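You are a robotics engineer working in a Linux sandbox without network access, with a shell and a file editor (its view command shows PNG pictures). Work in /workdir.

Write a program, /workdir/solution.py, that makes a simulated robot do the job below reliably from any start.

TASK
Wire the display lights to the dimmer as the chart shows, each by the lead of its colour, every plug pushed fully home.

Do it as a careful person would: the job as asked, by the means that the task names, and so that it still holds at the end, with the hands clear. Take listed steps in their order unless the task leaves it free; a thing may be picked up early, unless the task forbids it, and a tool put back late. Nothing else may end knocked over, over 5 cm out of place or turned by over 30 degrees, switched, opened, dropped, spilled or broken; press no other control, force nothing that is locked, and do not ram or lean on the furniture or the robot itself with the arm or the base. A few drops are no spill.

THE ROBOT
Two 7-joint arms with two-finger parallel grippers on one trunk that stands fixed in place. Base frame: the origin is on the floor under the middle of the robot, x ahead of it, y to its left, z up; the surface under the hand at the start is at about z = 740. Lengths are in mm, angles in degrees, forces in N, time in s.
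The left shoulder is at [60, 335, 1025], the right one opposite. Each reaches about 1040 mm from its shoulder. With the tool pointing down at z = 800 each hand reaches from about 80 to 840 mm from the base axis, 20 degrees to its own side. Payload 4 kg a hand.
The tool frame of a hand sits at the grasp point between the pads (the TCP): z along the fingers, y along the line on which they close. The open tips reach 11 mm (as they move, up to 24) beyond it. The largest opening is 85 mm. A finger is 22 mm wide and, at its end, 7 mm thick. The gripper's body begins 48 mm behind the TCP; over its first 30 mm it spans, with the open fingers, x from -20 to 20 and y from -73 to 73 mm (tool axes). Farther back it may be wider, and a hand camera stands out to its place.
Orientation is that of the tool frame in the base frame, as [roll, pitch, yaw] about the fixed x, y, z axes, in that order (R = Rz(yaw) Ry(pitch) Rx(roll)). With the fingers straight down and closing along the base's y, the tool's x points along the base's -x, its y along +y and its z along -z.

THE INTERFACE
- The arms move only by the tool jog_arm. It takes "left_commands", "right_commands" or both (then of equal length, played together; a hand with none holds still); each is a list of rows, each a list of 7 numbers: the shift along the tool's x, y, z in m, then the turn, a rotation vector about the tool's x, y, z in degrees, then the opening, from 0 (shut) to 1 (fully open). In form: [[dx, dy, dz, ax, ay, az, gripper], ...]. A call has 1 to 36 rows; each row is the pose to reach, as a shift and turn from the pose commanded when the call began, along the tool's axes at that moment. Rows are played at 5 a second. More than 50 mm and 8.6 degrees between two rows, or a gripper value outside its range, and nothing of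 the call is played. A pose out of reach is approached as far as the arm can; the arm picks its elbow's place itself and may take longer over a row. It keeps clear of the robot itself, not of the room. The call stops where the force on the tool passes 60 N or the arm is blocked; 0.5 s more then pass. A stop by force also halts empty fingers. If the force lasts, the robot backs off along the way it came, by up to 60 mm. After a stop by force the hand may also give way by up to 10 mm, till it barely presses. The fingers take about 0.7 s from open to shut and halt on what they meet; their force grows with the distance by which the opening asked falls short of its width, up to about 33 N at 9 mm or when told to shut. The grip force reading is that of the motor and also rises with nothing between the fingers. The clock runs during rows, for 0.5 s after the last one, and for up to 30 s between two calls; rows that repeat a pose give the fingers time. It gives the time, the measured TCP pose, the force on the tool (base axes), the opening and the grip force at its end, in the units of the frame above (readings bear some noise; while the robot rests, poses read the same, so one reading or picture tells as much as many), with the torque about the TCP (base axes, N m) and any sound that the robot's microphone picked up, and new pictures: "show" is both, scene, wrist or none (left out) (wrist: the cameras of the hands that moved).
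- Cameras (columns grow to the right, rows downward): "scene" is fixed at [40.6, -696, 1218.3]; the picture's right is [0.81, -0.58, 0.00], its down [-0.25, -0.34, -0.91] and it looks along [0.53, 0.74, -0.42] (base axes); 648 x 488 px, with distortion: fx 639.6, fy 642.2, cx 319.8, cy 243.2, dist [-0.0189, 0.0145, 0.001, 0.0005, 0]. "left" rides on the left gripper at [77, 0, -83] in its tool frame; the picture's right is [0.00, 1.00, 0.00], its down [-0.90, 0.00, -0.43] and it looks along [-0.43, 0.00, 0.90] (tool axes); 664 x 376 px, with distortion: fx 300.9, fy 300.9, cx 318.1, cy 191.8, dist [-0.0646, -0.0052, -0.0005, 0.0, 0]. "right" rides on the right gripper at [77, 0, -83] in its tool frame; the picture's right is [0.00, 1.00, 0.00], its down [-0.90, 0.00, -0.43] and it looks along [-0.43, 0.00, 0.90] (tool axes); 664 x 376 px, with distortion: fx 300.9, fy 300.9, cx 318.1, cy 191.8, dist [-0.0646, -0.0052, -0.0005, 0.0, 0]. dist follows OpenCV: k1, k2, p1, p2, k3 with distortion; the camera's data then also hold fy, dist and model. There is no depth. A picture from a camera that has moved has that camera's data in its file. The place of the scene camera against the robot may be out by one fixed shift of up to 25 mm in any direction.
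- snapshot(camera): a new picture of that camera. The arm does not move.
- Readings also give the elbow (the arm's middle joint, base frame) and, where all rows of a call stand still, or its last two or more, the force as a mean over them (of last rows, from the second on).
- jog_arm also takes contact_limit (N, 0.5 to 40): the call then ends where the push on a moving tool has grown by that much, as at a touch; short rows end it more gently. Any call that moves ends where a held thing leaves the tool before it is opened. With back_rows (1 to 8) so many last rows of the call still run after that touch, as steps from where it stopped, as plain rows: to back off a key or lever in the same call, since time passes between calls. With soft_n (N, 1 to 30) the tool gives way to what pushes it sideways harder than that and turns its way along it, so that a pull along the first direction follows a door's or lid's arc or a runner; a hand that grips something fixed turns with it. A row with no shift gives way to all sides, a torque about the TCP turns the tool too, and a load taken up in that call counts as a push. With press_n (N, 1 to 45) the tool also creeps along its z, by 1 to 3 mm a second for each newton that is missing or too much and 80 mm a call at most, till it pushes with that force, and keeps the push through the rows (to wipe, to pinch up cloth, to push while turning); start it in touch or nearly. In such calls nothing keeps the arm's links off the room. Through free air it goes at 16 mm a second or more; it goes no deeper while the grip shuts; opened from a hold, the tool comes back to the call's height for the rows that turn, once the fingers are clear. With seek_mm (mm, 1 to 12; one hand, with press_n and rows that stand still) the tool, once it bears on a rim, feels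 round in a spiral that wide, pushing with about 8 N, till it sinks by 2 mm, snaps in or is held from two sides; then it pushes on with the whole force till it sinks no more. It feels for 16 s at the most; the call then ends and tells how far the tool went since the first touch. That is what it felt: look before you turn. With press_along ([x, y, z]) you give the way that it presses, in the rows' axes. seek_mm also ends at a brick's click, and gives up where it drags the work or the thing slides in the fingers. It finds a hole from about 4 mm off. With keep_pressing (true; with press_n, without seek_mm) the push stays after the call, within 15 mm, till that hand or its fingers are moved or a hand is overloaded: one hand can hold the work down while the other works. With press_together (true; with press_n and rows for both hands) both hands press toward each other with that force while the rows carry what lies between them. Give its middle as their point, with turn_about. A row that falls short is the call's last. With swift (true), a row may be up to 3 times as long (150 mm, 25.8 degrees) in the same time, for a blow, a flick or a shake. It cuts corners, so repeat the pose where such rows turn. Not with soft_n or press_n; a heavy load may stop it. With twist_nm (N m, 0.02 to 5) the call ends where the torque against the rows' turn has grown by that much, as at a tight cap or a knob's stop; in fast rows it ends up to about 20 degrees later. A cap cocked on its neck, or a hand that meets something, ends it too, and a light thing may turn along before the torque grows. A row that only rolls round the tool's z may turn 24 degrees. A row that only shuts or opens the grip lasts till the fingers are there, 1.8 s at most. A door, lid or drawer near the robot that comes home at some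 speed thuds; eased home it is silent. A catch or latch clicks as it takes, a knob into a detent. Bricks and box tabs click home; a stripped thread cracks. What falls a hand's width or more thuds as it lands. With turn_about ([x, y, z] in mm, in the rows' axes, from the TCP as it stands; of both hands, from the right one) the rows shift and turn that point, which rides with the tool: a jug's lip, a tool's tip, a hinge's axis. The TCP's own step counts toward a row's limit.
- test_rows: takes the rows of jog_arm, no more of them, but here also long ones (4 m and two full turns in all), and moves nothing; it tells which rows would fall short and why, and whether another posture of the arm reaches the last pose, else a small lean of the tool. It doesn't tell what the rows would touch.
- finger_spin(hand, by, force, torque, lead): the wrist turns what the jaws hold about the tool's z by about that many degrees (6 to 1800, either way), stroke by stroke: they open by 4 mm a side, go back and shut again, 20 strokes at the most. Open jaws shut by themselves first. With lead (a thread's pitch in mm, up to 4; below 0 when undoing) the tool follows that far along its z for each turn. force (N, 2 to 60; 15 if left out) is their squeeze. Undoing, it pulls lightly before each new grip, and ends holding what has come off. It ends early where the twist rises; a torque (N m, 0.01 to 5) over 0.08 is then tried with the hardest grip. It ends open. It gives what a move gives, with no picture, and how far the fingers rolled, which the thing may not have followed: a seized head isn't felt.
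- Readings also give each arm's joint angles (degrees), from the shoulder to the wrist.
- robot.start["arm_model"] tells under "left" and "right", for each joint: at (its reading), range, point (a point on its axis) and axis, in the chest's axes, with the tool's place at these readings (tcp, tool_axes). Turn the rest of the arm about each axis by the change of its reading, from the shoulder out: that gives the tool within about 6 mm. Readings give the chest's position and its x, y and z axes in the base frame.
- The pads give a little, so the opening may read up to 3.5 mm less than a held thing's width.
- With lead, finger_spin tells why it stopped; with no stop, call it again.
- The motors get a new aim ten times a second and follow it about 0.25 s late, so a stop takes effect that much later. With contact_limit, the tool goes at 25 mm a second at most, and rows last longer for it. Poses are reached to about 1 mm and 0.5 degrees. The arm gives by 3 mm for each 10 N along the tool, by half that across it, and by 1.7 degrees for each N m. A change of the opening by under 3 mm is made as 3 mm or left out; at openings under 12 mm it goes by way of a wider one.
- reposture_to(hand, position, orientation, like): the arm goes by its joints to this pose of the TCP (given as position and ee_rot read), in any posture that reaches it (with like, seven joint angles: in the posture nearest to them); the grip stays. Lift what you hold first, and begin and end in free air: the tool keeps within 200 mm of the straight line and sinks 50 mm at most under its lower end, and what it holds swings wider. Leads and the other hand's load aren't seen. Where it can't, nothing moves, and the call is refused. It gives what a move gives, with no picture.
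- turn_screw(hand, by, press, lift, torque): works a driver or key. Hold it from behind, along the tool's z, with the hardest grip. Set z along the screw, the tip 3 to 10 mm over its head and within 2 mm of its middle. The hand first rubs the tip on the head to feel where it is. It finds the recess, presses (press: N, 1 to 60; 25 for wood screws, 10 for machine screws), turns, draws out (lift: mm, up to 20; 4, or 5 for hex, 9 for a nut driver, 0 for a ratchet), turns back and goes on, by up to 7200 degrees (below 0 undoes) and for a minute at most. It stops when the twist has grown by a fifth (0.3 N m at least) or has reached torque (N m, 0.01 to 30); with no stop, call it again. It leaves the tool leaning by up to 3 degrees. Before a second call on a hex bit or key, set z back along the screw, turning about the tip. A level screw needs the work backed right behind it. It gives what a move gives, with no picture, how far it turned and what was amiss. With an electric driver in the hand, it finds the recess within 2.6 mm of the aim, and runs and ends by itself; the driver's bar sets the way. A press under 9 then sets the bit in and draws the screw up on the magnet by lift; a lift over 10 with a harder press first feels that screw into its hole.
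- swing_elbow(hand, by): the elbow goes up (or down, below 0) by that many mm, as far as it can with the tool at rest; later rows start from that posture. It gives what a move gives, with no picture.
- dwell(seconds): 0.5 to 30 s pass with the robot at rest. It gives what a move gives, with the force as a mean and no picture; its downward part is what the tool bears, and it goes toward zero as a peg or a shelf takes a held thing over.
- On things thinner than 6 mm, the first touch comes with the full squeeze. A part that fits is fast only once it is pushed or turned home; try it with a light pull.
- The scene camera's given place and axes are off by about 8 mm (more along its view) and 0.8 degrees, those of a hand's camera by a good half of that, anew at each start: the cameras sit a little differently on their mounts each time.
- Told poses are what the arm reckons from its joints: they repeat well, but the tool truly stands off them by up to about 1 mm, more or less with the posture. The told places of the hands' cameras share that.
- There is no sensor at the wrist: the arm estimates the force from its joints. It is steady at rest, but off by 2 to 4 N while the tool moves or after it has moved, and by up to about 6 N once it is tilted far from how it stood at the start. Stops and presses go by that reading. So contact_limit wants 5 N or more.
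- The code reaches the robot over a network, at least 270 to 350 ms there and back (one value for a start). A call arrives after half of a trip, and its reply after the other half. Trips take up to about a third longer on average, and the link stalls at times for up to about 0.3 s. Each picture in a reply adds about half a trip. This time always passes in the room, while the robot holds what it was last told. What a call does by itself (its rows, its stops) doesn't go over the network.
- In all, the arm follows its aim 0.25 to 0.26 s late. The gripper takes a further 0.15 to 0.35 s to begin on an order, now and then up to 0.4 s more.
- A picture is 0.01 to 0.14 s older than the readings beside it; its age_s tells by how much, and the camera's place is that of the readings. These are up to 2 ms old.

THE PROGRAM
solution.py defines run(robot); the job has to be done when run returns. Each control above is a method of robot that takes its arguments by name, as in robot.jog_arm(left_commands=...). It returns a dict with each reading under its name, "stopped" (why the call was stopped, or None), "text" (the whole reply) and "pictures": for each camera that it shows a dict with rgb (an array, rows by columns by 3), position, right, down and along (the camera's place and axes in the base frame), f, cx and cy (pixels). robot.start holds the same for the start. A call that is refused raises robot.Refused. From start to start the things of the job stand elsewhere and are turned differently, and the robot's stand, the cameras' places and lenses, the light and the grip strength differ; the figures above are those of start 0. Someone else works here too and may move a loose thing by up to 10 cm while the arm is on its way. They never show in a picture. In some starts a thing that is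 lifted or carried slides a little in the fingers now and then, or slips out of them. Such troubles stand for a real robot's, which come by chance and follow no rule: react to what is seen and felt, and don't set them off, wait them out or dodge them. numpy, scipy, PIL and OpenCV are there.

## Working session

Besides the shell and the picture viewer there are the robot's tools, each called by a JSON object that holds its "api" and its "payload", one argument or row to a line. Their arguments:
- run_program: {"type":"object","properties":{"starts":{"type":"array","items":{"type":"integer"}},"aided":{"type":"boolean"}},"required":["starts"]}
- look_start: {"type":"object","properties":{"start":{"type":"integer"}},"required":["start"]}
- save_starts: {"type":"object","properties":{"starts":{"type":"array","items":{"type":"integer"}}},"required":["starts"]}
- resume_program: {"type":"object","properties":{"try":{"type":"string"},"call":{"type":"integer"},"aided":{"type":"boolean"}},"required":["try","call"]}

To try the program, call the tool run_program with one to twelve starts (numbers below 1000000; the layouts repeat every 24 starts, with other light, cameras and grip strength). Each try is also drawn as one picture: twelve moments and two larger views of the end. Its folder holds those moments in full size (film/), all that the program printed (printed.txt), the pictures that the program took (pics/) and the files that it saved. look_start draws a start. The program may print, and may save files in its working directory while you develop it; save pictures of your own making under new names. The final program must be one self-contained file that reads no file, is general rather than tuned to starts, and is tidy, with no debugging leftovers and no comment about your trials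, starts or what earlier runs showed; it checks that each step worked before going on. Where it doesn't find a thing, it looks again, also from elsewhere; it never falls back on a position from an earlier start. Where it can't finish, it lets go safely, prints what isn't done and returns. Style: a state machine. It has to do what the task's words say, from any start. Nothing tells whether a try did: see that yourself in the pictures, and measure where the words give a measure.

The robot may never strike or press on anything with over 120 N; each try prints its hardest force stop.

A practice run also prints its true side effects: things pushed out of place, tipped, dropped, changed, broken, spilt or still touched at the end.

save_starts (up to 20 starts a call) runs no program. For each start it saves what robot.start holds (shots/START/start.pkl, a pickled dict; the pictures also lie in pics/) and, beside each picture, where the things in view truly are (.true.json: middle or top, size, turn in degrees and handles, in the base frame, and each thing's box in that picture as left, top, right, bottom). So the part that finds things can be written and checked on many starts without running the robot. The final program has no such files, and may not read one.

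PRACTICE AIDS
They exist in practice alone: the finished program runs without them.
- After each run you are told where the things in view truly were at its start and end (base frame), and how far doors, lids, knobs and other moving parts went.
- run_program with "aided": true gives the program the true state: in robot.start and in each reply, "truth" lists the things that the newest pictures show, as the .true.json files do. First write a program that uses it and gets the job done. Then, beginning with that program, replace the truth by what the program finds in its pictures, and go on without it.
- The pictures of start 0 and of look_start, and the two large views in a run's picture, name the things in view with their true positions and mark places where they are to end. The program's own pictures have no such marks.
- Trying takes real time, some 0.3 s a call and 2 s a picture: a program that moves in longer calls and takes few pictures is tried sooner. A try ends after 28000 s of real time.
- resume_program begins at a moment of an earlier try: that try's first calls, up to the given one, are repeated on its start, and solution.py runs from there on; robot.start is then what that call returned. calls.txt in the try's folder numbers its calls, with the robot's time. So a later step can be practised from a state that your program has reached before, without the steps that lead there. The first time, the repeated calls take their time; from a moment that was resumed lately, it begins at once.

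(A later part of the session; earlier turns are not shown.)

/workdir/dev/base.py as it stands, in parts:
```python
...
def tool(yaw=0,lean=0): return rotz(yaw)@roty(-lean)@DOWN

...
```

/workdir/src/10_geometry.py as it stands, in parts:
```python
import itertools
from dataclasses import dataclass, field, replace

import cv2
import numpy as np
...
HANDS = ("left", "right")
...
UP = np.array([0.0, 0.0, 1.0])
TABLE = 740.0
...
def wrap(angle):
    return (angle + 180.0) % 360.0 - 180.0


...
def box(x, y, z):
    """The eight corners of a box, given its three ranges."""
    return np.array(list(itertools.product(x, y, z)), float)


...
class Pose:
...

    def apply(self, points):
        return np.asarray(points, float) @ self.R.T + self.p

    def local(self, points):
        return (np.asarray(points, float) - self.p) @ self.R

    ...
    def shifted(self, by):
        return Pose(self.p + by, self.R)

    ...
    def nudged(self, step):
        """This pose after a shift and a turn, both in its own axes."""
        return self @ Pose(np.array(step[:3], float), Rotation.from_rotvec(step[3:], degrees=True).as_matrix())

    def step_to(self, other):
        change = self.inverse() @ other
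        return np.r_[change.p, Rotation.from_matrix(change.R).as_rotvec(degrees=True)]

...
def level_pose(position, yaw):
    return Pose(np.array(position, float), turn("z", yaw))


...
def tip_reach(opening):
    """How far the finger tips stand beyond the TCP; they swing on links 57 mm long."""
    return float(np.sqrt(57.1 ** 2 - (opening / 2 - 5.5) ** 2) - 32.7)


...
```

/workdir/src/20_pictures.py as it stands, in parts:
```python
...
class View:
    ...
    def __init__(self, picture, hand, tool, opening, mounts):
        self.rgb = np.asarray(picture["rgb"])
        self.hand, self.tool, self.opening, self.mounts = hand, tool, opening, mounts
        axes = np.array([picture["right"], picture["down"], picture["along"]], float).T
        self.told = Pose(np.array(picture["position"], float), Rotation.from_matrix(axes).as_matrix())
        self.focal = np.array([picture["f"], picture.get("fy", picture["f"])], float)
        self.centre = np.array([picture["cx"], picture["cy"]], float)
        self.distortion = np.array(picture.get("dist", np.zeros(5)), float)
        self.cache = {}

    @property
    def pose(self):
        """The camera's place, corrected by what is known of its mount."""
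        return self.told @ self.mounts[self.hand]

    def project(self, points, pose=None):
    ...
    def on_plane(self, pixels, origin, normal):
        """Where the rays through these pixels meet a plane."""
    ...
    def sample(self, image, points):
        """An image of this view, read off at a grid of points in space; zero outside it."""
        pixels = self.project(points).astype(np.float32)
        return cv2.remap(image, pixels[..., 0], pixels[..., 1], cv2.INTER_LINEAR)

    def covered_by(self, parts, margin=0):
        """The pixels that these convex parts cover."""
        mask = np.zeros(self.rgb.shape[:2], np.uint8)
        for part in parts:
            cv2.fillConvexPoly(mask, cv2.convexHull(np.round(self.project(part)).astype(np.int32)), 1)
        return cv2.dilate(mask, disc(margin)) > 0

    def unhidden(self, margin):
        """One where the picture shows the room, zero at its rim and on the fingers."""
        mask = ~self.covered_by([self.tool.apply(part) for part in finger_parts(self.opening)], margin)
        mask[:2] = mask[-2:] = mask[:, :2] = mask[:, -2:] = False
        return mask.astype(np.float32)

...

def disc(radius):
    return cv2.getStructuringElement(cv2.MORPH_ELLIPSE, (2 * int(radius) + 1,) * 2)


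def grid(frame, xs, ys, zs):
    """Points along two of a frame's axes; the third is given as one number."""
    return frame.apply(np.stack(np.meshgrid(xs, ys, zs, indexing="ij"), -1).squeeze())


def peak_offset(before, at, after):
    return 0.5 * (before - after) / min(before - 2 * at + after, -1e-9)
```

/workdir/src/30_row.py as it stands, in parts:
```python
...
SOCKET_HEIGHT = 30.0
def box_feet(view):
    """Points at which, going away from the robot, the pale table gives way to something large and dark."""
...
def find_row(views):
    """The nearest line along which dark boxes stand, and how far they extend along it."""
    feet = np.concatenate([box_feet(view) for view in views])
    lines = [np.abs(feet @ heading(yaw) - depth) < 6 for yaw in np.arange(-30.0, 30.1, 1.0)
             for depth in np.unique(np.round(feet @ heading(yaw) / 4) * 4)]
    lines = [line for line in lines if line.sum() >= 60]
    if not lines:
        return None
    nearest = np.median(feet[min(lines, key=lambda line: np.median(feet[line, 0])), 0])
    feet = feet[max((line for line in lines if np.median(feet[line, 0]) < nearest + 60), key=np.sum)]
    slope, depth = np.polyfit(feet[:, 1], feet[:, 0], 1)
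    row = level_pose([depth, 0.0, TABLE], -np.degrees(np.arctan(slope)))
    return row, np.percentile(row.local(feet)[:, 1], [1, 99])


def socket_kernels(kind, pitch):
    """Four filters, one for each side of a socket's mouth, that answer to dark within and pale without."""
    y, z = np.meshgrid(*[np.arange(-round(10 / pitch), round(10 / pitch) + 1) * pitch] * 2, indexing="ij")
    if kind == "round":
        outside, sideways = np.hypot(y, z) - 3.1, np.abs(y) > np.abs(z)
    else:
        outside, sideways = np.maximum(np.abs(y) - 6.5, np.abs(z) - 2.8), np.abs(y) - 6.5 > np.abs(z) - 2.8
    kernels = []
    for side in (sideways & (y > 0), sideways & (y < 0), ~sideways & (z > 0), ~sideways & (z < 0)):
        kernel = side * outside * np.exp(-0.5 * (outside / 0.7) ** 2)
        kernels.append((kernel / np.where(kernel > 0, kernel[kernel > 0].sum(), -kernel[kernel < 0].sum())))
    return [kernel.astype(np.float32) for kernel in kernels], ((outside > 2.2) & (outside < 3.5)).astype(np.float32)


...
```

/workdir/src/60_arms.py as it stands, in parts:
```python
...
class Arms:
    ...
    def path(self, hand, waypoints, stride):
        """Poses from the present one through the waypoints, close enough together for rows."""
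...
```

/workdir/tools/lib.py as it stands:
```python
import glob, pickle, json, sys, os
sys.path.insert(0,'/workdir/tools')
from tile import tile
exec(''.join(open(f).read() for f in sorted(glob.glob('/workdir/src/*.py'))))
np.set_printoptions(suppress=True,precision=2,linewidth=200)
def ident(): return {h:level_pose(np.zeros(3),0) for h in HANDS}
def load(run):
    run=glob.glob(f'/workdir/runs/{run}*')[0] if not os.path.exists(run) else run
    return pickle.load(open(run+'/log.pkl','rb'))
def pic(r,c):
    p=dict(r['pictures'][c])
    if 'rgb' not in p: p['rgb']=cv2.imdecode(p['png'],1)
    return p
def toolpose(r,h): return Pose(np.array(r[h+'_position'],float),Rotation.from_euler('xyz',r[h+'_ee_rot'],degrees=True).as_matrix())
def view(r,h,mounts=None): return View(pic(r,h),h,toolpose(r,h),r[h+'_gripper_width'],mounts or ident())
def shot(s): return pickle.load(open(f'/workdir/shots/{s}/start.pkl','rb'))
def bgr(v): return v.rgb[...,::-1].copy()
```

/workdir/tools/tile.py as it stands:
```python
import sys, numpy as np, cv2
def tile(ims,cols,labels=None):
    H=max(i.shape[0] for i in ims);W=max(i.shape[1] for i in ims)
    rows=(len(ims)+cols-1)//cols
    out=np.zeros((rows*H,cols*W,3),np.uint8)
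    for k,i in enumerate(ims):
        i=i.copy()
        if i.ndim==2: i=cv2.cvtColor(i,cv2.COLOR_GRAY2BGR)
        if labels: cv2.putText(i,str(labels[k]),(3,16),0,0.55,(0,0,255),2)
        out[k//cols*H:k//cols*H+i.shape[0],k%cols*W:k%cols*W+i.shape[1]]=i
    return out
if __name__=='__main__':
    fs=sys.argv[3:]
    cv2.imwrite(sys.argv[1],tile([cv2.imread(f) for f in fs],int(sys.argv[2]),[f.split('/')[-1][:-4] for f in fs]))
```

View /workdir/view/a.png

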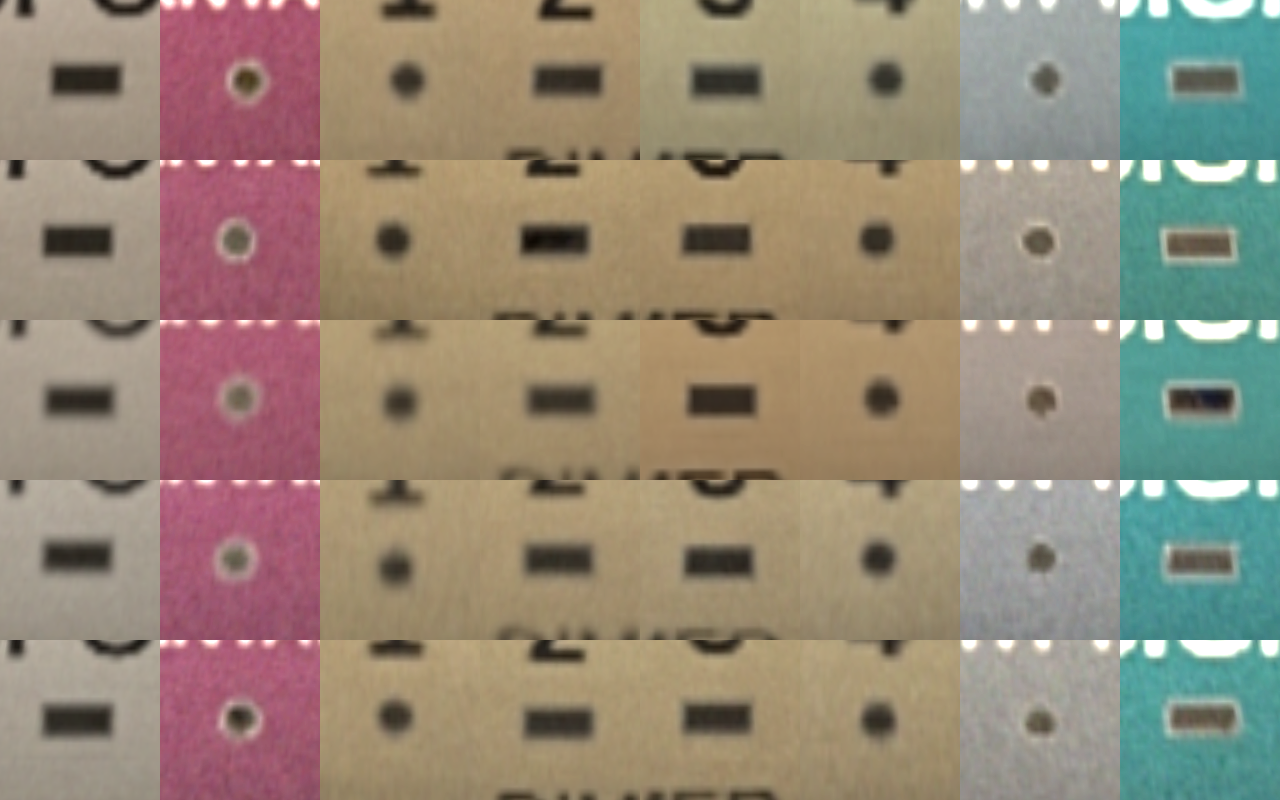

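```bash
cd /workdir && cat > /tmp/a.py <<'E'
import sys; sys.path.insert(0,'/workdir/tools')
from lib import *
ims=[]
for run,h,ks in [('009_start8','right',range(15,22)),('009_start18','left',range(6,13))]:
    L=load(run); row,m,S=pickle.load(open(f'/workdir/runs/{run}/cal.pkl','rb'))
    V=[view(L[k],h,m) for k in ks]; v=V[0]
    im=np.percentile([w.balanced for w in V],75,axis=0); im=np.clip(im*230,0,255).astype(np.uint8)[...,::-1]
    print(v.opening,tip_reach(v.opening))
    for s in (-1,1):
        c=np.round(v.project(v.tool.apply([0,s*46,5]))).astype(int)
        crop=cv2.resize(im[c[1]-35:c[1]+45,c[0]-45:c[0]+45],None,fx=7,fy=7,interpolation=cv2.INTER_CUBIC)
        for p in box((-11,11),(s*v.opening/2,s*(v.opening/2+7)),(tip_reach(v.opening)-38,tip_reach(v.opening))):
            q=(v.project(v.tool.apply(p))-c+[45,35]+.5)*7-.5; cv2.circle(crop,tuple(np.round(q).astype(int)),3,(0,0,255),-1)
        ims.append(crop)
cv2.imwrite('view/a.png',tile(ims,2))
E
python /tmp/a.py
```

```text
85.1 10.747755983479749
85.1 10.747755983479749
```

View /workdir/view/a.png

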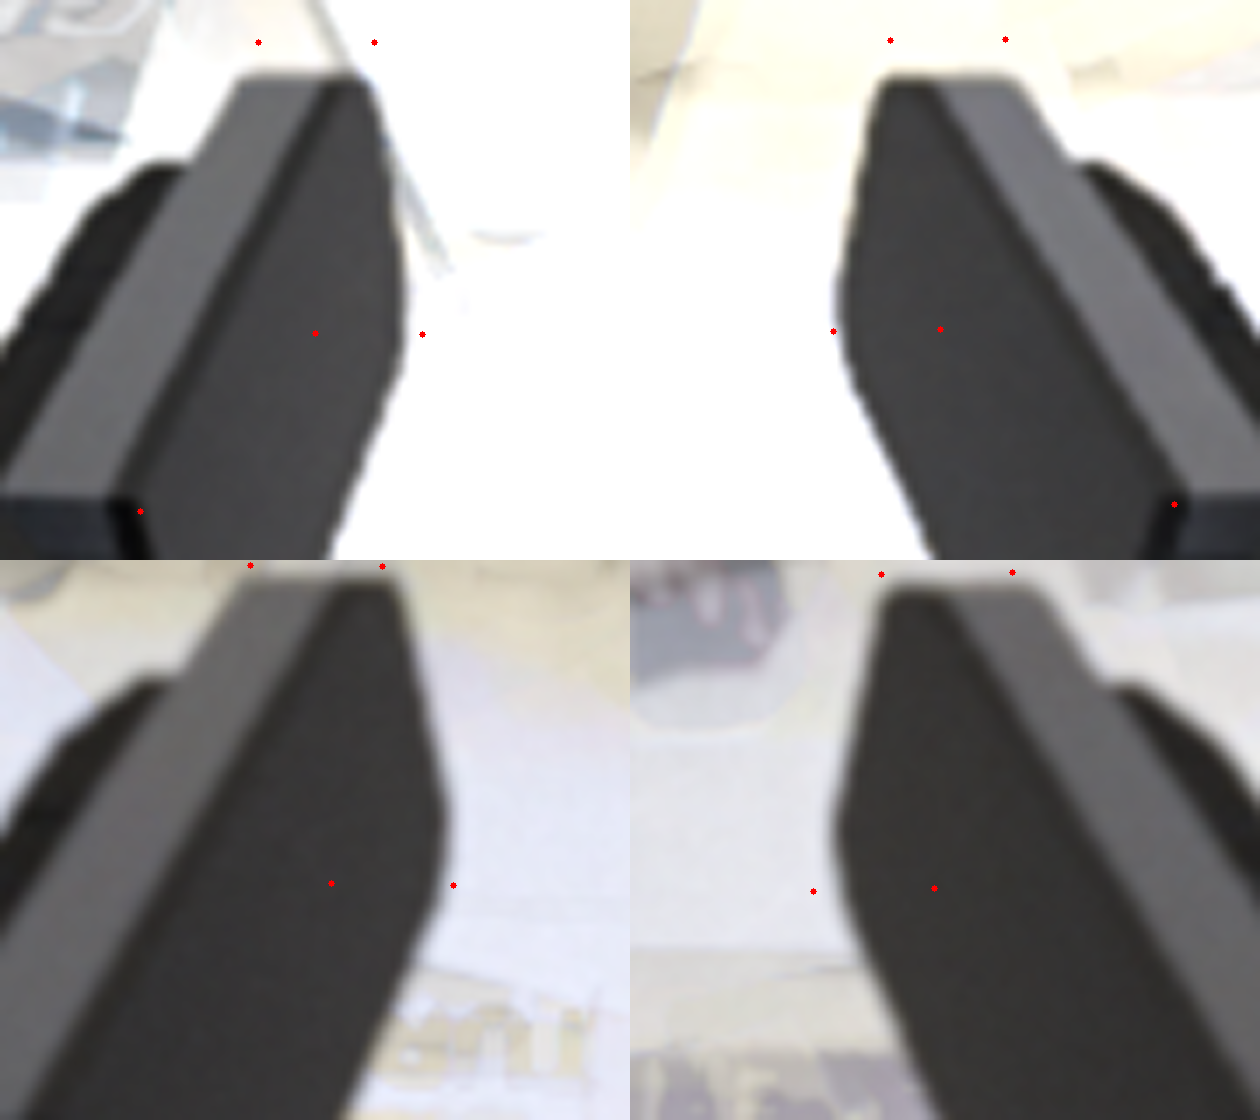

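```bash
cd /workdir && cat > /tmp/a.py <<'E'
import sys; sys.path.insert(0,'/workdir/tools')
from lib import *
ims=[]
for run,k,h in [('009_start8',13,'left'),('009_start15',22,'right'),('009_start18',13,'left'),('009_start21',22,'right'),('009_start20',7,'left'),('009_start20',16,'right')]:
    L=load(run); ims.append(bgr(view(L[k],h)))
cv2.imwrite('view/a.png',tile(ims,2))
for s in range(24):
    d=json.load(open(f'/workdir/shots/{s}/pics/000_scene.true.json'))
    print(s,[(t['centre'],t['yaw']) for t in d['things'] if 'chart' in t['name']],end='; ')
E
python /tmp/a.py
```

```text
0 [([826.0, 101.0, 873.0], -82.0)]; 1 [([882.0, 67.0, 873.0], -93.0)]; 2 [([789.0, 167.0, 873.0], -87.0)]; 3 []; 4 []; 5 [([874.0, -55.0, 873.0], -84.0)]; 6 []; 7 []; 8 [([831.0, 73.0, 873.0], -84.0)]; 9 []; 10 []; 11 []; 12 []; 13 []; 14 []; 15 []; 16 []; 17 []; 18 []; 19 []; 20 []; 21 []; 22 []; 23 []; 
```

View /workdir/view/a.png

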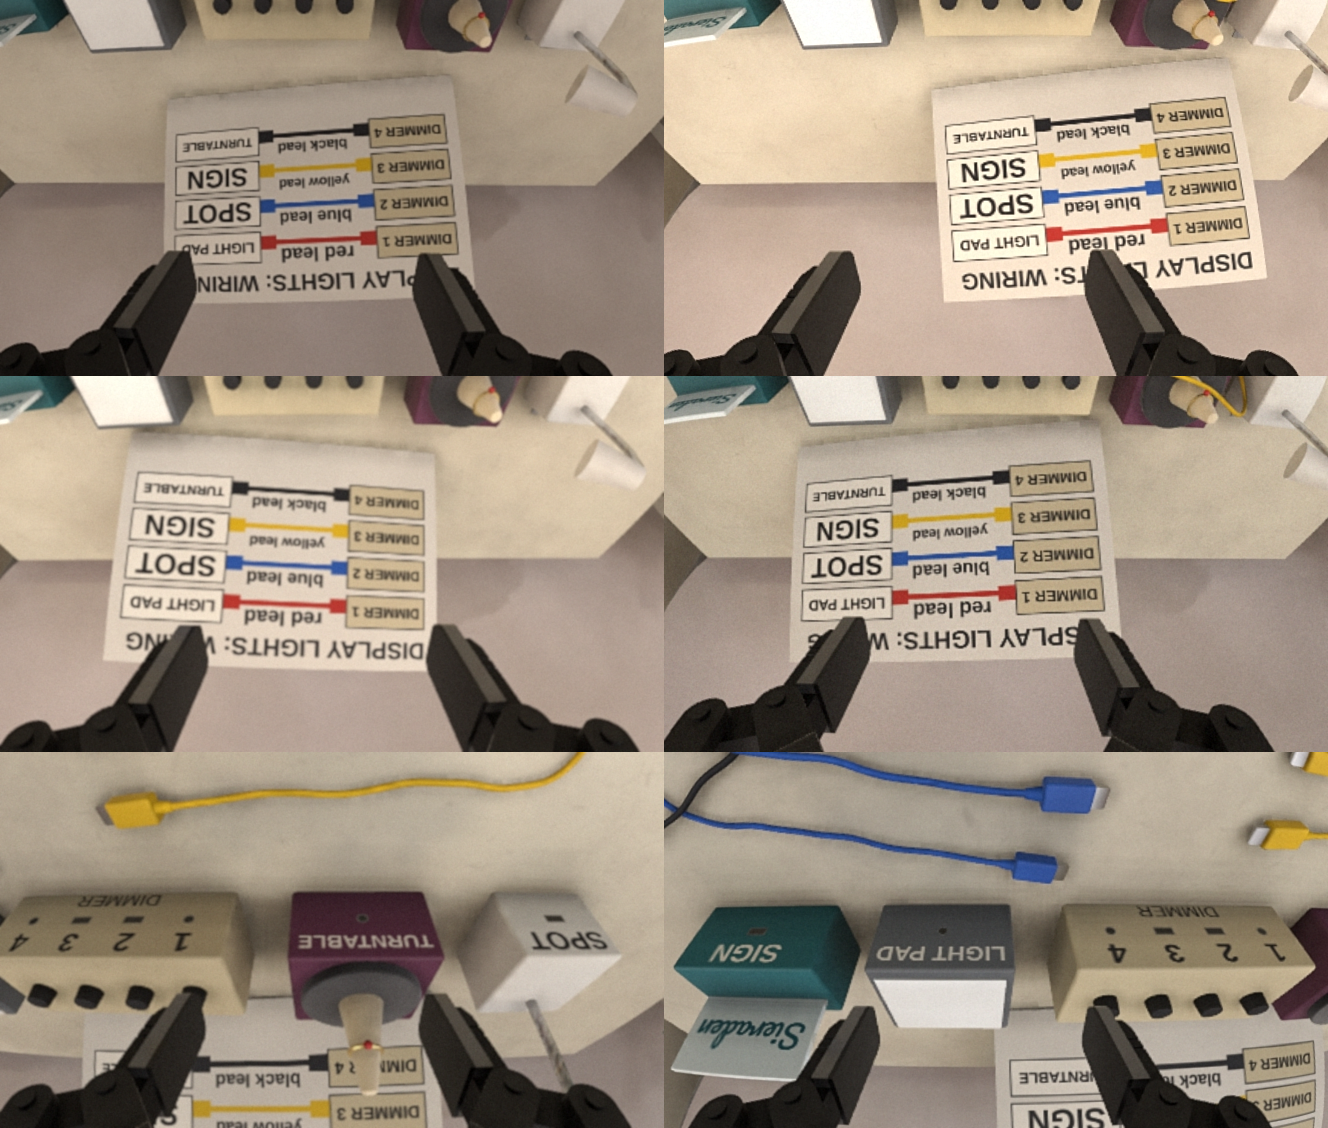

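```bash
cd /workdir && python - <<'E'
s=open('src/30_row.py').read()
head=s[:s.index('def socket_kernels')]
head=head.replace('''    """The nearest line along which dark boxes stand, and how far they extend along it."""''','''    """The frame of the nearest line along which dark boxes stand."""''')
head=head.replace('''    row = level_pose([depth, 0.0, TABLE], -np.degrees(np.arctan(slope)))
    return row, np.percentile(row.local(feet)[:, 1], [1, 99])
''','''    return level_pose([depth, 0.0, TABLE], -np.degrees(np.arctan(slope)))
''')
new='''def socket_patterns(kind, pitch):
    """The look of a socket's mouth and of its rim, as two orthonormal patterns with no mean."""
    y, z = np.meshgrid(np.arange(-26, 27) * pitch, np.arange(-15, 16) * pitch, indexing="ij")
    outside = np.hypot(y, z) - 3.1 if kind == "round" else np.maximum(np.abs(y) - 6.5, np.abs(z) - 2.8)
    looks = [np.ones_like(y), 1 / (1 + np.exp(outside / 0.45)), np.exp(-0.5 * ((outside - 0.8) / 0.8) ** 2)]
    patterns = np.linalg.qr(np.stack(looks, -1).reshape(-1, 3))[0].T
    return patterns[1:].reshape(2, *y.shape).astype(np.float32)


def find_sockets(view, row):
    """The empty sockets in one view of the row's front, each as its kind and its pixel."""
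    pitch = 0.4
    ys = row.local(view.pose.p)[1] + np.arange(-230.0, 230.0, pitch)
    zs = SOCKET_HEIGHT + np.arange(-16.0, 16.0, pitch)
    points = grid(row, 0.0, ys, zs)
    image = np.log(view.sample(view.balanced, points) + 0.2)
    usable = cv2.erode(view.sample(view.unhidden(6), points), np.ones((53, 31), np.uint8), borderValue=0) > 0.99
    sight = points - view.pose.p
    usable &= (sight @ row.R[:, 0] > 0.45 * np.linalg.norm(sight, axis=-1)) & (np.abs(zs - SOCKET_HEIGHT) < 7)
    found = []
    for kind in ("round", "flat"):
        patterns = socket_patterns(kind, pitch)
        window = np.ones_like(patterns[0])
        spread = cv2.filter2D(image ** 2, -1, window) - cv2.filter2D(image, -1, window) ** 2 / window.size
        explained = sum(cv2.filter2D(image, -1, pattern) ** 2 for pattern in patterns).sum(2)
        score = explained / (spread.sum(2) + 1e-4 * window.size)
        for i, j in np.argwhere(usable & (score > 0.5) & (score == ndimage.maximum_filter(score, 21))):
            point = row.apply([0.0, ys[i] + pitch * peak_offset(*score[i - 1:i + 2, j]),
                               zs[j] + pitch * peak_offset(*score[i, j - 1:j + 2])])
            found.append((score[i, j], kind, point))
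    kept = []
    for _, kind, point in sorted(found, key=lambda entry: -entry[0]):
        if all(np.linalg.norm(point - other) > 15 for _, other in kept):
            kept.append((kind, point))
    return [(kind, view.project(point)) for kind, point in kept]


def finger_marks(views):
    """Where one hand's open fingers end in its pictures: (point on the tool, picture axis, pixel) for each mark."""
    view, marks = views[0], []
    grey = np.percentile([each.grey for each in views], 85, axis=0)
    pad, tip = view.opening / 2, tip_reach(view.opening)
    for side in (1, -1):
        column, line = np.round(view.project(view.tool.apply([0.0, side * (pad + 3), tip]), view.told)).astype(int)
        window = grey[line - 50:line + 50, column + side * 60:column - side * 60:-side]
        pieces = ndimage.label(cv2.morphologyEx((window < 0.5).astype(np.uint8), cv2.MORPH_OPEN, disc(3)))[0]
        finger = np.argwhere(pieces == np.bincount(pieces[-1], minlength=2)[1:].argmax() + 1)
        top, inner = finger[:, 0].min(), finger[:, 1].max()
        if top < 6 or inner > window.shape[1] - 7:
            continue
        down = -np.gradient(window[top - 5:top + 5, finger[finger[:, 0] <= top + 1, 1]].mean(1))
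        inward = np.gradient(window[finger[finger[:, 1] == inner, 0], inner - 4:inner + 6].mean(0))
        marks += [([10.0, side * (pad + 3.5), tip - 0.7], 1, line - 50 + top - 5 + peak(down)),
                  ([-10.0, side * pad, tip - 2.0], 0, column + side * (60 - (inner - 4 + peak(inward))))]
    return marks


@dataclass
class Socket:
    along: float                    # its place along the row
    sightings: list = field(default_factory=list)
    kinds: list = field(default_factory=list)

    @property
    def kind(self):
        return max(("flat", "round"), key=self.kinds.count)


def group_sightings(row, views, trust_depth):
    """The sockets that at least two of these views show, from left to right."""
    sockets = []
    for view in views:
        feet = row.local(box_feet(view))[:, 0] if not trust_depth else np.zeros(0)
        feet = feet[np.abs(feet) < 20]
        front = row.shifted(row.R[:, 0] * (np.median(feet) if len(feet) > 15 else 0.0))
        for kind, pixel in find_sockets(view, front):
            along = row.local(view.on_plane(pixel, front.p, front.R[:, 0]))[1]
            socket = next((socket for socket in sockets if abs(socket.along - along) < 14), None)
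            if socket is None:
                sockets.append(socket := Socket(along))
            socket.sightings.append((view, pixel))
            socket.kinds.append(kind)
    return sorted((socket for socket in sockets if len(socket.sightings) > 1), key=lambda socket: -socket.along)


def adjust(row, sockets, marks, mounts):
    """Fits the row, its sockets and the mounts of both cameras to all sightings and finger marks."""
    origin = level_pose(np.zeros(3), 0.0)

    def unpack(values):
        fitted = {hand: origin.nudged(values[6 * k:6 * k + 6]) for k, hand in enumerate(HANDS)}
        return fitted, row.nudged([values[12], 0.0, 0.0, 0.0, 0.0, values[13]]), values[14:]

    def misses(values):
        fitted, frame, places = unpack(values)
        return np.reshape([view.project(frame.apply([0.0, along, SOCKET_HEIGHT]), view.told @ fitted[view.hand]) - pixel
                           for socket, along in zip(sockets, places) for view, pixel in socket.sightings], (-1, 2))

    def residuals(values):
        fitted = unpack(values)[0]
        fingers = [view.project(view.tool.apply(point), view.told @ fitted[view.hand])[axis] - pixel
                   for view, found in marks for point, axis, pixel in found]
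        priors = values / np.r_[[20, 20, 30, 2, 2, 2] * 2, np.full(len(values) - 12, 1e3)]
        return np.r_[misses(values).ravel(), fingers, priors[:14]]

    start = np.r_[np.zeros(14), [socket.along for socket in sockets]]
    best = least_squares(residuals, least_squares(residuals, start, loss="soft_l1").x, loss="cauchy", f_scale=0.6).x
    errors = iter(np.linalg.norm(misses(best), axis=1))
    fitted, frame, places = unpack(best)
    mounts.update(fitted)
    for socket, along in zip(sockets, places):
        socket.along = along
        socket.sightings = [sighting for sighting in socket.sightings if next(errors) < 1.5]
    return frame


def measure_row(row, views, mounts):
    """Calibrates the cameras and measures the row; returns it with the sockets that were seen well."""
    by_hand = [[view for view in views if view.hand == hand] for hand in HANDS]
    marks = [(own[0], finger_marks(own)) for own in by_hand if own]
    sockets = []
    for stage in range(3):
        row = adjust(row, sockets, marks, mounts)
        if stage < 2:
            sockets = group_sightings(row, views, trust_depth=stage > 0)
    return row, [socket for socket in sockets if len(socket.sightings) > 1]
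'''
open('src/30_row.py','w').write(head+new+'\n\n')
p=open('src/20_pictures.py').read()
p=p.replace('''    return 0.5 * (before - after) / min(before - 2 * at + after, -1e-9)
''','''    return 0.5 * (before - after) / min(before - 2 * at + after, -1e-9)


def peak(profile):
    """Where a profile is highest, to a fraction of a step."""
    k = 1 + int(np.argmax(profile[1:-1]))
    return k + float(np.clip(peak_offset(*profile[k - 1:k + 2]), -1, 1))
''')
open('src/20_pictures.py','w').write(p)
E
cat > tools/t_cal.py <<'E'
from lib import *
import time
for run in sys.argv[1:]:
    L=load(run); m=ident(); t=time.time()
    row=find_row([view(L[4],h,m) for h in HANDS])
    V=[view(L[k],'left',m) for k in range(6,13)]+[view(L[k],'right',m) for k in range(15,22)]
    o=level_pose([0,0,0],0)
    row,S=measure_row(row,V,m)
    print(run,row.p,round(row.yaw,2),[(s.kind[0],round(float(s.along),1),len(s.sightings),len(s.kinds)) for s in S],round(time.time()-t,1))
    e=[np.linalg.norm(v.project(row.apply([0,s.along,30]))-p) for s in S for v,p in s.sightings]; print('   res',np.percentile(e,[50,90,100]))
    for h in HANDS:
        W=[v for v in V if v.hand==h]; v=W[0]
        print('   ',h,o.step_to(m[h]),np.array([v.project(v.tool.apply(p))[a]-px for p,a,px in finger_marks(W)]))
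    pickle.dump((row,m,[(s.kind,s.along) for s in S]),open(glob.glob(f'/workdir/runs/{run}*')[0]+'/cal.pkl','wb'))
E
python tools/t_cal.py 009_start8 009_start15 009_start18 009_start20 009_start21
```

```text
009_start8 [559.23   0.01 740.  ] -0.17 [('f', 368.9, 3, 3), ('r', 229.0, 8, 8), ('r', 108.7, 11, 11), ('f', 68.7, 11, 11), ('f', 28.8, 11, 11), ('r', -11.1, 11, 11), ('r', -130.8, 7, 7), ('f', -271.0, 3, 3)] 7.1
   res [0.33 0.51 0.91]
    left [ 3.82 -2.15  3.69 -0.05  0.6  -0.56] [-0.91 -0.1  -0.21 -0.11]
    right [ -3.25   4.56 -14.26  -0.08  -0.07   0.03] [-2.96  0.5  -2.28  1.03]
009_start15 [609.2   0.  740. ] 0.13 [('f', 369.5, 3, 3), ('r', 230.0, 7, 8), ('r', 110.3, 11, 11), ('f', 70.3, 11, 11), ('f', 30.2, 11, 11), ('r', -9.8, 10, 11), ('r', -129.9, 8, 8), ('f', -270.2, 3, 3)] 7.1
   res [0.34 0.8  1.36]
    left [ 3.01 -3.02  6.31 -0.36  0.32 -0.18] [-0.26 -0.19 -0.65  0.68]
    right [ 3.81 -1.14  7.29 -0.64  0.1   0.26] [ 0.24 -0.92  0.2  -0.2 ]
009_start18 [709.38  -0.   740.  ] -0.03 [('f', 319.8, 3, 3), ('r', 179.9, 8, 8), ('r', 59.6, 12, 12), ('f', 19.5, 11, 11), ('f', -20.5, 11, 11), ('r', -60.4, 11, 11), ('r', -180.4, 8, 8), ('f', -320.3, 3, 3)] 7.0
   res [0.24 0.58 0.77]
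    left [-0.54 -0.71  4.83 -0.24  0.27  0.16] [-0.09 -1.08 -0.21  0.12]
    right [ 2.2   2.85 -1.98 -0.3   0.02 -0.15] [-0.11 -1.29  0.   -1.35]
009_start20 [609.35   0.04 740.  ] 0.01 [('f', 220.3, 3, 3), ('r', 80.6, 7, 7), ('r', -39.8, 12, 12), ('f', -80.0, 11, 11), ('f', -120.1, 10, 11), ('r', -160.1, 10, 11), ('r', -280.2, 8, 8), ('f', -420.3, 3, 3)] 6.7
   res [0.38 0.88 1.48]
    left [ 1.7  -0.21  1.6  -0.92  0.42 -0.07] [-0.63 -1.67 -0.48  0.23]
    right [ 0.02 -4.62 -5.45 -0.37  0.21 -0.15] [-0.36 -0.67 -0.11 -0.37]
009_start21 [709.43   0.03 740.  ] -0.04 [('f', 219.6, 3, 3), ('r', 79.6, 7, 8), ('r', -40.6, 8, 11), ('f', -80.6, 8, 11), ('f', -120.6, 8, 11), ('r', -160.6, 9, 12), ('r', -280.9, 7, 7), ('f', -421.4, 3, 3)] 6.7
   res [0.49 0.84 1.28]
    left [ 0.96 -0.63  2.1   0.23 -0.39  0.22] [ 0.2   0.37  0.44 -0.31]
    right [ 4.54  1.2  -4.52 -0.19 -0.33 -0.31] [-0.07 -0.31 -0.11  0.21]
```

```bash
cd /workdir && python - <<'E'
s=open('src/30_row.py').read()
s=s.replace('''    """Where one hand's open fingers end in its pictures: (point on the tool, picture axis, pixel) for each mark."""''','''    """Where one hand's open fingers end in its pictures: (point from the told camera, picture axis, pixel)."""''')
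s=s.replace('''    return marks


@dataclass''','''    return [(np.mean([each.told.local(each.tool.apply(point)) for each in views], 0), axis, pixel)
            for point, axis, pixel in marks]


@dataclass''')
s=s.replace('''view.project(view.tool.apply(point), view.told @ fitted[view.hand])[axis] - pixel''','''view.project(point, fitted[view.hand])[axis] - pixel''')
s=s.replace('f_scale=0.6','f_scale=1.0').replace('next(errors) < 1.5','next(errors) < 2.5')
open('src/30_row.py','w').write(s)
t=open('tools/t_cal.py').read()
t=t.replace("v.project(v.tool.apply(p))[a]-px","v.project(p,m[h])[a]-px").replace("print('   ',h,o.step_to(m[h]),","print('   ',h,v.tool.local(v.told.p),o.step_to(m[h]),")
open('tools/t_cal.py','w').write(t)
E
python tools/t_cal.py 009_start8 009_start15 009_start18 009_start20 009_start21
```

```text
009_start8 [559.12   0.01 740.  ] -0.18 [('f', 368.9, 3, 3), ('r', 229.0, 8, 8), ('r', 108.8, 11, 11), ('f', 68.8, 11, 11), ('f', 28.8, 11, 11), ('r', -11.0, 11, 11), ('r', -130.7, 7, 7), ('f', -270.9, 3, 3)] 7.5
   res [0.36 0.55 0.93]
    left [ 76.51   0.31 -83.2 ] [ 3.95 -2.37  3.7  -0.09  0.59 -0.56] [-0.77 -0.12 -0.19 -0.04]
    right [ 76.2   -0.56 -80.24] [ -3.21   4.04 -14.25  -0.19  -0.06   0.04] [-3.14  0.28 -2.39  0.55]
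009_start15 [609.   0. 740.] 0.14 [('f', 369.6, 3, 3), ('r', 230.2, 8, 8), ('r', 110.4, 11, 11), ('f', 70.3, 11, 11), ('f', 30.3, 11, 11), ('r', -9.7, 11, 11), ('r', -129.9, 8, 8), ('f', -270.1, 3, 3)] 7.4
   res [0.38 0.85 1.5 ]
    left [ 77.25   0.25 -83.61] [ 3.01 -3.24  6.09 -0.38  0.34 -0.19] [-0.27 -0.44 -0.71  0.45]
    right [ 77.04   0.24 -82.1 ] [ 3.7  -1.54  7.23 -0.71  0.13  0.26] [ 0.17 -1.46  0.04 -0.39]
009_start18 [709.27  -0.   740.  ] -0.04 [('f', 319.7, 3, 3), ('r', 179.8, 8, 8), ('r', 59.5, 12, 12), ('f', 19.4, 11, 11), ('f', -20.6, 11, 11), ('r', -60.4, 11, 11), ('r', -180.4, 8, 8), ('f', -320.3, 3, 3)] 7.3
   res [0.28 0.62 0.83]
    left [ 77.02   0.57 -83.34] [-0.48 -1.11  4.85 -0.32  0.24  0.15] [-0.25 -0.65 -0.53  0.87]
    right [ 77.11   0.27 -82.01] [ 1.9   2.42 -2.   -0.38  0.07 -0.13] [-0.34 -1.1  -0.12 -0.96]
009_start20 [609.31   0.04 740.  ] -0.0 [('f', 220.2, 3, 3), ('r', 80.6, 7, 7), ('r', -39.8, 12, 12), ('f', -80.0, 11, 11), ('f', -120.1, 11, 11), ('r', -160.1, 11, 11), ('r', -280.1, 8, 8), ('f', -420.2, 3, 3)] 7.0
   res [0.42 0.95 1.64]
    left [ 76.74   0.32 -83.36] [ 1.53 -0.46  1.62 -0.98  0.44 -0.05] [-0.7  -1.74 -0.53  0.17]
    right [ 76.88   0.09 -81.88] [ 0.1  -4.78 -5.4  -0.39  0.19 -0.14] [-0.43 -0.55 -0.2  -0.11]
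009_start21 [709.48   0.03 740.  ] -0.05 [('f', 219.6, 3, 3), ('r', 79.6, 8, 8), ('r', -40.6, 11, 11), ('f', -80.6, 11, 11), ('f', -120.6, 11, 11), ('r', -160.6, 12, 12), ('r', -280.8, 7, 7), ('f', -421.3, 3, 3)] 6.9
   res [0.58 1.82 2.13]
    left [ 76.67   0.03 -83.62] [ 0.74 -0.16  2.19  0.36 -0.34  0.24] [ 0.5   0.28  0.9  -0.48]
    right [ 77.42   0.36 -82.44] [ 4.38  1.25 -4.48 -0.19 -0.3  -0.28] [-0.31 -0.41 -0.2  -0.04]
```

```bash
cd /workdir && python - <<'E'
p=open('src/20_pictures.py').read()
i=p.index('    @property\n    def balanced'); j=p.index('def disc(')
p=p[:i]+'''    @cached_property
    def balanced(self):
        """The picture, scaled so that the pale table top reads one in each channel."""
        image = cv2.GaussianBlur(self.rgb.astype(np.float32), (0, 0), 0.6)
        pixels = image[:260:3, ::3].reshape(-1, 3)
        light = pixels.sum(1)
        low, high = np.percentile(light, [55, 92])
        return image / np.median(pixels[(light >= low) & (light <= high)], 0)

    @cached_property
    def grey(self):
        return self.balanced.mean(2)

    @cached_property
    def colours(self):
        """For each colour of lead, how much of each pixel it covers."""
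        red, green, blue = np.moveaxis(self.balanced + 0.02, 2, 0)
        tints = {"red": (red - green) / (red + green), "blue": (blue - red) / (blue + red),
                 "yellow": (green - blue) / (green + blue)}
        shares = {colour: np.clip((tint - 0.07) / 0.22, 0, 1) for colour, tint in tints.items()}
        shares["red"] *= 1 - shares["yellow"]
        bright = self.balanced.max(2)
        ground = cv2.morphologyEx(cv2.blur(bright, (3, 3)), cv2.MORPH_CLOSE, np.ones((51, 51), np.uint8))
        shares["black"] = np.clip((0.68 - bright / (ground + 0.01)) / 0.26, 0, 1) * (1 - np.max([*shares.values()], 0))
        return shares


'''+p[j:]
p=p.replace("        self.cache = {}\n","")
open('src/20_pictures.py','w').write(p)
g=open('src/10_geometry.py').read()
g=g.replace("from dataclasses import dataclass, field, replace\n","from dataclasses import dataclass, field, replace\nfrom functools import cached_property, lru_cache\n")
g=g.replace('''    def apply(self, points):''','''    def apply(self, points):''')
open('src/10_geometry.py','w').write(g)
E
cat > src/40_plugs.py <<'E'
# ---------------------------------------------------------------------------
# Plugs and cords. A plug's frame sits in the middle of its body, with x
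# toward its tip and z up.
# ---------------------------------------------------------------------------

PLUG_WIDTH = {"round": 12.0, "flat": 16.0}
PLUG_HEIGHT = 12.0
PLUG_FRONT, PLUG_TIP, PLUG_REAR = 14.0, 23.0, -13.0
CORD_WIDTH = 4.5


def lattice(xs, ys, zs):
    return np.array(list(itertools.product(xs, ys, zs)), float)


def plug_parts(width):
    """A plug's body and the stiff part of its cord, as corner points."""
    return [box((PLUG_REAR, PLUG_FRONT), (-width / 2, width / 2), (-6, 6)), box((-25, PLUG_REAR), (-4, 4), (-4, 4))]


def plug_probes(width, heights):
    """Points on and around a plug, weighted so that its colour at them sums to about one on a true plug."""
    edge, ends = width / 2 - 0.8, (PLUG_REAR + 0.8, PLUG_FRONT - 0.8)
    groups = [(0.5, lattice(np.linspace(*ends, 8), (-edge, edge), heights)),
              (0.25, lattice(ends, np.linspace(-edge, edge, 4), heights)),
              (0.25, lattice((-16, -19, -22, -26, -30), (0,), (-1,))),
              (-0.4, lattice((-10, 0, 10), (-edge - 8, edge + 8), (0,))),
              (-0.1, lattice((27, 30, 33), (0,), (-1,))),
              (-0.1, lattice((-22,), (-8, 8), (0,)))]
    return (np.concatenate([points for _, points in groups]),
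            np.concatenate([np.full(len(points), weight / len(points)) for weight, points in groups]))


def placed(points, places):
    """Points of a plug's frame, set down at each of these places (x, y, z, yaw)."""
    cos, sin = np.cos(np.radians(places[:, 3:])), np.sin(np.radians(places[:, 3:]))
    x, y, z = points.T
    return places[:, None, :3] + np.stack([cos * x - sin * y, sin * x + cos * y, z + 0 * cos], -1)


@dataclass
class Plug:
    colour: str
    width: float
    pose: Pose
    score: float
    sight: "Sight"


class Sight:
    """What one view shows of the leads on the table in front of the row."""

    def __init__(self, view, row, seated):
        self.view, self.row = view, row
        hidden = [row.apply(box((-1, 90), (along, along + 40), (0, 62)))
                  for along in np.arange(-700.0, 700.0, 40.0)]
        hidden = [part for part in hidden if view.pose.local(part)[:, 2].min() > 20]
        pixels = np.moveaxis(np.mgrid[:view.rgb.shape[0], :view.rgb.shape[1]][::-1], 0, -1)
        self.shown = view.unhidden(3) * (row.local(view.on_plane(pixels, row.p, UP))[..., 0] < 0)
        self.shown *= ~view.covered_by(hidden)
        self.shares = {colour: share * self.shown for colour, share in view.colours.items()}
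        self.clutter = np.max([*self.shares.values()], 0)
        self.loose = (~view.covered_by([pose.apply(part) for pose in seated for part in plug_parts(16)], 3))

    def evidence(self, colour):
        """One on a lead of this colour, and a half where another lead may cover it."""
        return np.maximum(self.shares[colour], 0.5 * self.clutter) * self.loose

    def plugs(self, colour, width):
        """The plugs of this colour that lie in view, best first."""
        height = TABLE + PLUG_HEIGHT / 2
        foot = level_pose([*self.view.pose.p[:2], height], 0.0)
        spots = grid(foot, np.arange(-420.0, 420.0, 2.5), np.arange(-500.0, 500.0, 2.5), 0.0)
        own = cv2.GaussianBlur(self.view.sample(self.shares[colour] * self.loose, spots), (0, 0), 1.8)
        seeds = spots[own > 0.33][np.argsort(-own[own > 0.33])[:1500]]
        if not len(seeds):
            return []
        places = np.c_[np.repeat(seeds, 18, 0), np.tile(np.arange(0.0, 360.0, 20.0), len(seeds))]
        evidence = self.evidence(colour)
        scores = rate(self.view, evidence, plug_probes(width, (0,)), places)
        found = []
        while len(found) < 4 and scores.max() > 0.45:
            best = places[np.argmax(scores)]
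            fits = [fit(self.view, evidence, width, best + [0, 0, 0, flip]) for flip in (0, 180)]
            place, score = max(fits, key=lambda entry: entry[1])
            scores[np.linalg.norm(places[:, :2] - best[:2], axis=1) < 11] = 0
            if all(np.linalg.norm(place[:3] - other.pose.p) > 11 for other in found):
                found.append(Plug(colour, width, level_pose(place[:3], place[3]), score, self))
            else:
                found.append(Plug(colour, width, level_pose(place[:3], place[3]), 0.0, self))
        return sorted((plug for plug in found if plug.score > 0.5), key=lambda plug: -plug.score)


def rate(view, evidence, probes, places):
    """How well a plug at each of these places fits the picture."""
    points, weights = probes
    return np.concatenate([view.sample(evidence, placed(points, some)) @ weights
                           for some in np.array_split(places, len(places) // 8000 + 1)])


def fit(view, evidence, width, place):
    """The level plug near this place that fits the picture best, and how well."""
    probes, steps = plug_probes(width, (-5.2, 0, 5.2)), np.arange(-2, 3)
    moves = np.insert(lattice(steps, steps, steps * 3.5), 2, 0.0, axis=1)
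    for size in (2.0, 1.0, 0.5, 0.25):
        places = place + size * moves
        scores = rate(view, evidence, probes, places)
        place = places[np.argmax(scores)]
    return place, float(scores.max())


E
cat > tools/t_plug.py <<'E'
from lib import *
import time
W={'red':12,'black':12,'blue':16,'yellow':16}
def truth(s):
    T={}
    for c in ('scene','left','right'):
        for t in json.load(open(f'/workdir/shots/{s}/pics/000_{c}.true.json'))['things']:
            if 'plug' in t['name']: T[tuple(t['centre'])]=(t['name'].split()[0],np.array(t['centre']),t['yaw']+90)
    return list(T.values())
def draw(im,v,p,col=(0,255,0)):
    q=v.project(p.pose.apply([[23,0,0],[14,p.width/2,6],[-13,p.width/2,6],[-13,-p.width/2,6],[14,-p.width/2,6]]))
    cv2.polylines(im,[np.round(q*16).astype(np.int32)],True,col,1,cv2.LINE_AA,4)
if __name__=='__main__':
  ims=[]
  for run in sys.argv[2:]:
    L=load(run); row,m,S=pickle.load(open(glob.glob(f'/workdir/runs/{run}*')[0]+'/cal.pkl','rb')); T=truth(int(run.split('start')[1])%24)
    for k in eval(sys.argv[1]):
      for h in L[k]['pictures']:
        if h=='scene': continue
        t=time.time(); v=view(L[k],h,m); s=Sight(v,row,[]); im=bgr(v); out=[]
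        for c in W:
            for p in s.plugs(c,W[c]):
                draw(im,v,p)
                e=min([(np.linalg.norm(p.pose.p[:2]-x[:2]),wrap(p.pose.yaw-y)) for n,x,y in T if n==c],default=(99,0))
                out.append('%s %.2f/%.1f/%.0f'%(c[:3],p.score,*e))
        print(run[4:],k,h[0],'%.1fs'%(time.time()-t),' '.join(out)); ims.append(im)
  cv2.imwrite('view/a.png',tile(ims[:8],2))
E
python tools/t_plug.py [23] 009_start8 009_start15 009_start18 009_start20 009_start21
```

```text
start8 23 r 0.3s red 0.87/2.0/0 red 0.87/2.2/1 bla 0.91/2.8/-2 bla 0.83/2.3/-3 blu 0.89/1.9/-0 blu 0.88/2.3/-3 yel 0.81/2.3/-1 yel 0.81/2.0/-1
start8 23 l 0.3s red 0.90/2.5/0 red 0.89/1.6/2 bla 0.89/3.0/-2 bla 0.82/0.7/-2 bla 0.72/699.9/-108 blu 0.86/3.3/0 blu 0.84/3.0/0 yel 0.89/1.4/0 yel 0.89/1.7/1
start15 23 r 0.3s red 0.85/6.0/-0 red 0.76/4.3/-2 bla 0.86/1.3/-0 bla 0.85/0.8/1 bla 0.72/20.5/170 blu 0.89/1.0/-2 blu 0.88/1.9/-3 yel 0.87/4.5/-2 yel 0.86/6.0/-1
start15 23 l 0.3s red 0.88/2.3/1 red 0.74/2.3/-8 bla 0.82/1.3/1 bla 0.81/1.9/0 bla 0.74/760.8/-71 bla 0.72/754.3/-84 blu 0.88/1.9/-1 blu 0.87/2.8/0 yel 0.91/2.1/-1 yel 0.91/1.4/0 yel 0.68/119.8/16
start18 23 r 0.3s red 0.87/3.5/2 red 0.86/3.3/4 bla 0.89/2.0/-1 bla 0.88/2.0/-0 blu 0.89/1.4/-0 blu 0.88/1.4/1 yel 0.85/2.9/0 yel 0.84/3.1/-1 yel 0.67/15.1/161
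start18 23 l 0.2s red 0.82/0.7/-0 red 0.82/1.6/1 red 0.68/16.5/-171 bla 0.82/2.8/-0 bla 0.82/2.8/1 bla 0.71/707.8/-84 blu 0.78/5.1/-1 blu 0.78/3.7/-0 yel 0.87/1.0/-0 yel 0.87/0.7/2
start20 23 r 0.3s red 0.87/2.5/-1 red 0.86/3.2/-1 bla 0.92/2.4/-0 bla 0.89/2.3/1 bla 0.66/17.7/170 blu 0.89/2.6/-2 blu 0.87/2.1/-1 yel 0.83/3.7/-0 yel 0.82/5.0/1
start20 23 l 0.2s red 0.88/1.5/-2 red 0.86/2.0/-1 bla 0.72/831.6/91 bla 0.70/849.4/-87 blu 0.82/5.5/-0 blu 0.81/4.6/1 yel 0.87/2.1/2 yel 0.85/3.0/2
start21 23 r 0.2s red 0.86/2.6/1 red 0.85/1.9/3 bla 0.90/0.8/0 bla 0.85/1.8/-3 blu 0.87/1.8/-1 blu 0.87/1.8/-2 yel 0.86/6.5/-0 yel 0.84/3.7/1
start21 23 l 0.2s red 0.89/0.8/1 red 0.89/0.8/-1 bla 0.84/1.8/0 bla 0.83/817.4/-41 bla 0.82/2.3/-4 blu 0.85/1.9/1 blu 0.84/2.6/0 yel 0.91/1.4/1 yel 0.90/1.6/1
```

```bash
cd /workdir && sed -i 's|np.clip((tint - 0.07) / 0.22, 0, 1)|np.clip((tint - 0.05) / 0.34, 0, 1)|; s|np.clip((0.68 - bright / (ground + 0.01)) / 0.26, 0, 1)|np.clip((0.72 - bright / (ground + 0.01)) / 0.38, 0, 1)|; s|shares\["red"\] \*= 1 - shares\["yellow"\]|shares["red"] *= np.clip(1 - 2 * shares["yellow"], 0, 1)|; s|\* (1 - np.max(\[\*shares.values()\], 0))|* np.clip(1.3 - 2 * np.max([*shares.values()], 0), 0, 1)|' src/20_pictures.py && cat > /tmp/a.py <<'E'
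import sys; sys.path.insert(0,'/workdir/tools')
from t_plug import *
ims=[]
for run,k,h in [('009_start8',23,'left'),('009_start15',23,'right'),('009_start20',16,'right'),('009_start15',11,'left')]:
    L=load(run); row,m,S=pickle.load(open(f'/workdir/runs/{run}/cal.pkl','rb')); T=truth(int(run.split('start')[1]))
    v=view(L[k],h,m); s=Sight(v,row,[])
    for c in W:
        for p in s.plugs(c,W[c])[:2]:
            e=min([p.pose.local(x) for n,x,y in T if n==c],key=np.linalg.norm); print(run,c,round(p.score,2),e)
            P=grid(level_pose(p.pose.p,p.pose.yaw),np.arange(-45,35,.4),np.arange(22,-22,-.4),0)
            im=np.ascontiguousarray(v.sample(v.rgb,P).transpose(1,0,2)[...,::-1]); ev=v.sample(s.evidence(c),P).T
            for part in plug_parts(p.width)[:1]:
                q=p.pose.local(v.on_plane(v.project(p.pose.apply(part)),p.pose.p,UP))[:,:2]; q=np.c_[(q[:,0]+45)/.4,(22-q[:,1])/.4]
                cv2.polylines(im,[cv2.convexHull(np.round(q).astype(np.int32))],True,(0,255,0),1)
            ims+=[im,(ev*255).astype(np.uint8)]
cv2.imwrite('view/a.png',tile(ims,6))
E
python /tmp/a.py
```

```text
009_start8 red 0.81 [ 2.67 -0.97  0.  ]
009_start8 red 0.8 [ 2.37 -0.76  0.  ]
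009_start8 black 0.85 [2.95 0.4  0.  ]
009_start8 black 0.79 [-0.64  0.5   0.  ]
009_start8 blue 0.81 [3.   2.24 0.  ]
009_start8 blue 0.79 [2.68 1.55 0.  ]
009_start8 yellow 0.82 [ 0.73 -1.86  0.  ]
009_start8 yellow 0.82 [ 0.23 -1.66  0.  ]
009_start15 red 0.77 [ 5.76 -0.3   0.  ]
009_start15 red 0.7 [4.01 0.15 0.  ]
009_start15 black 0.83 [0.35 0.97 0.  ]
009_start15 black 0.81 [1.31 0.63 0.  ]
009_start15 blue 0.83 [-1.06  1.47  0.  ]
009_start15 blue 0.83 [-1.96  0.5   0.  ]
009_start15 yellow 0.79 [4.43 0.32 0.  ]
009_start15 yellow 0.76 [3.41 0.15 0.  ]
009_start20 blue 0.92 [ 0.89 -0.01  0.  ]
009_start20 blue 0.9 [0.78 0.81 0.  ]
009_start20 yellow 0.82 [ 3.88 -2.59  0.  ]
009_start15 red 0.8 [4.16 0.41 0.  ]
009_start15 red 0.79 [-0.36  4.11  0.  ]
009_start15 black 0.73 [-0.19 -0.1   0.  ]
009_start15 yellow 0.87 [3.65 0.7  0.  ]
009_start15 yellow 0.87 [0.72 0.69 0.  ]
```

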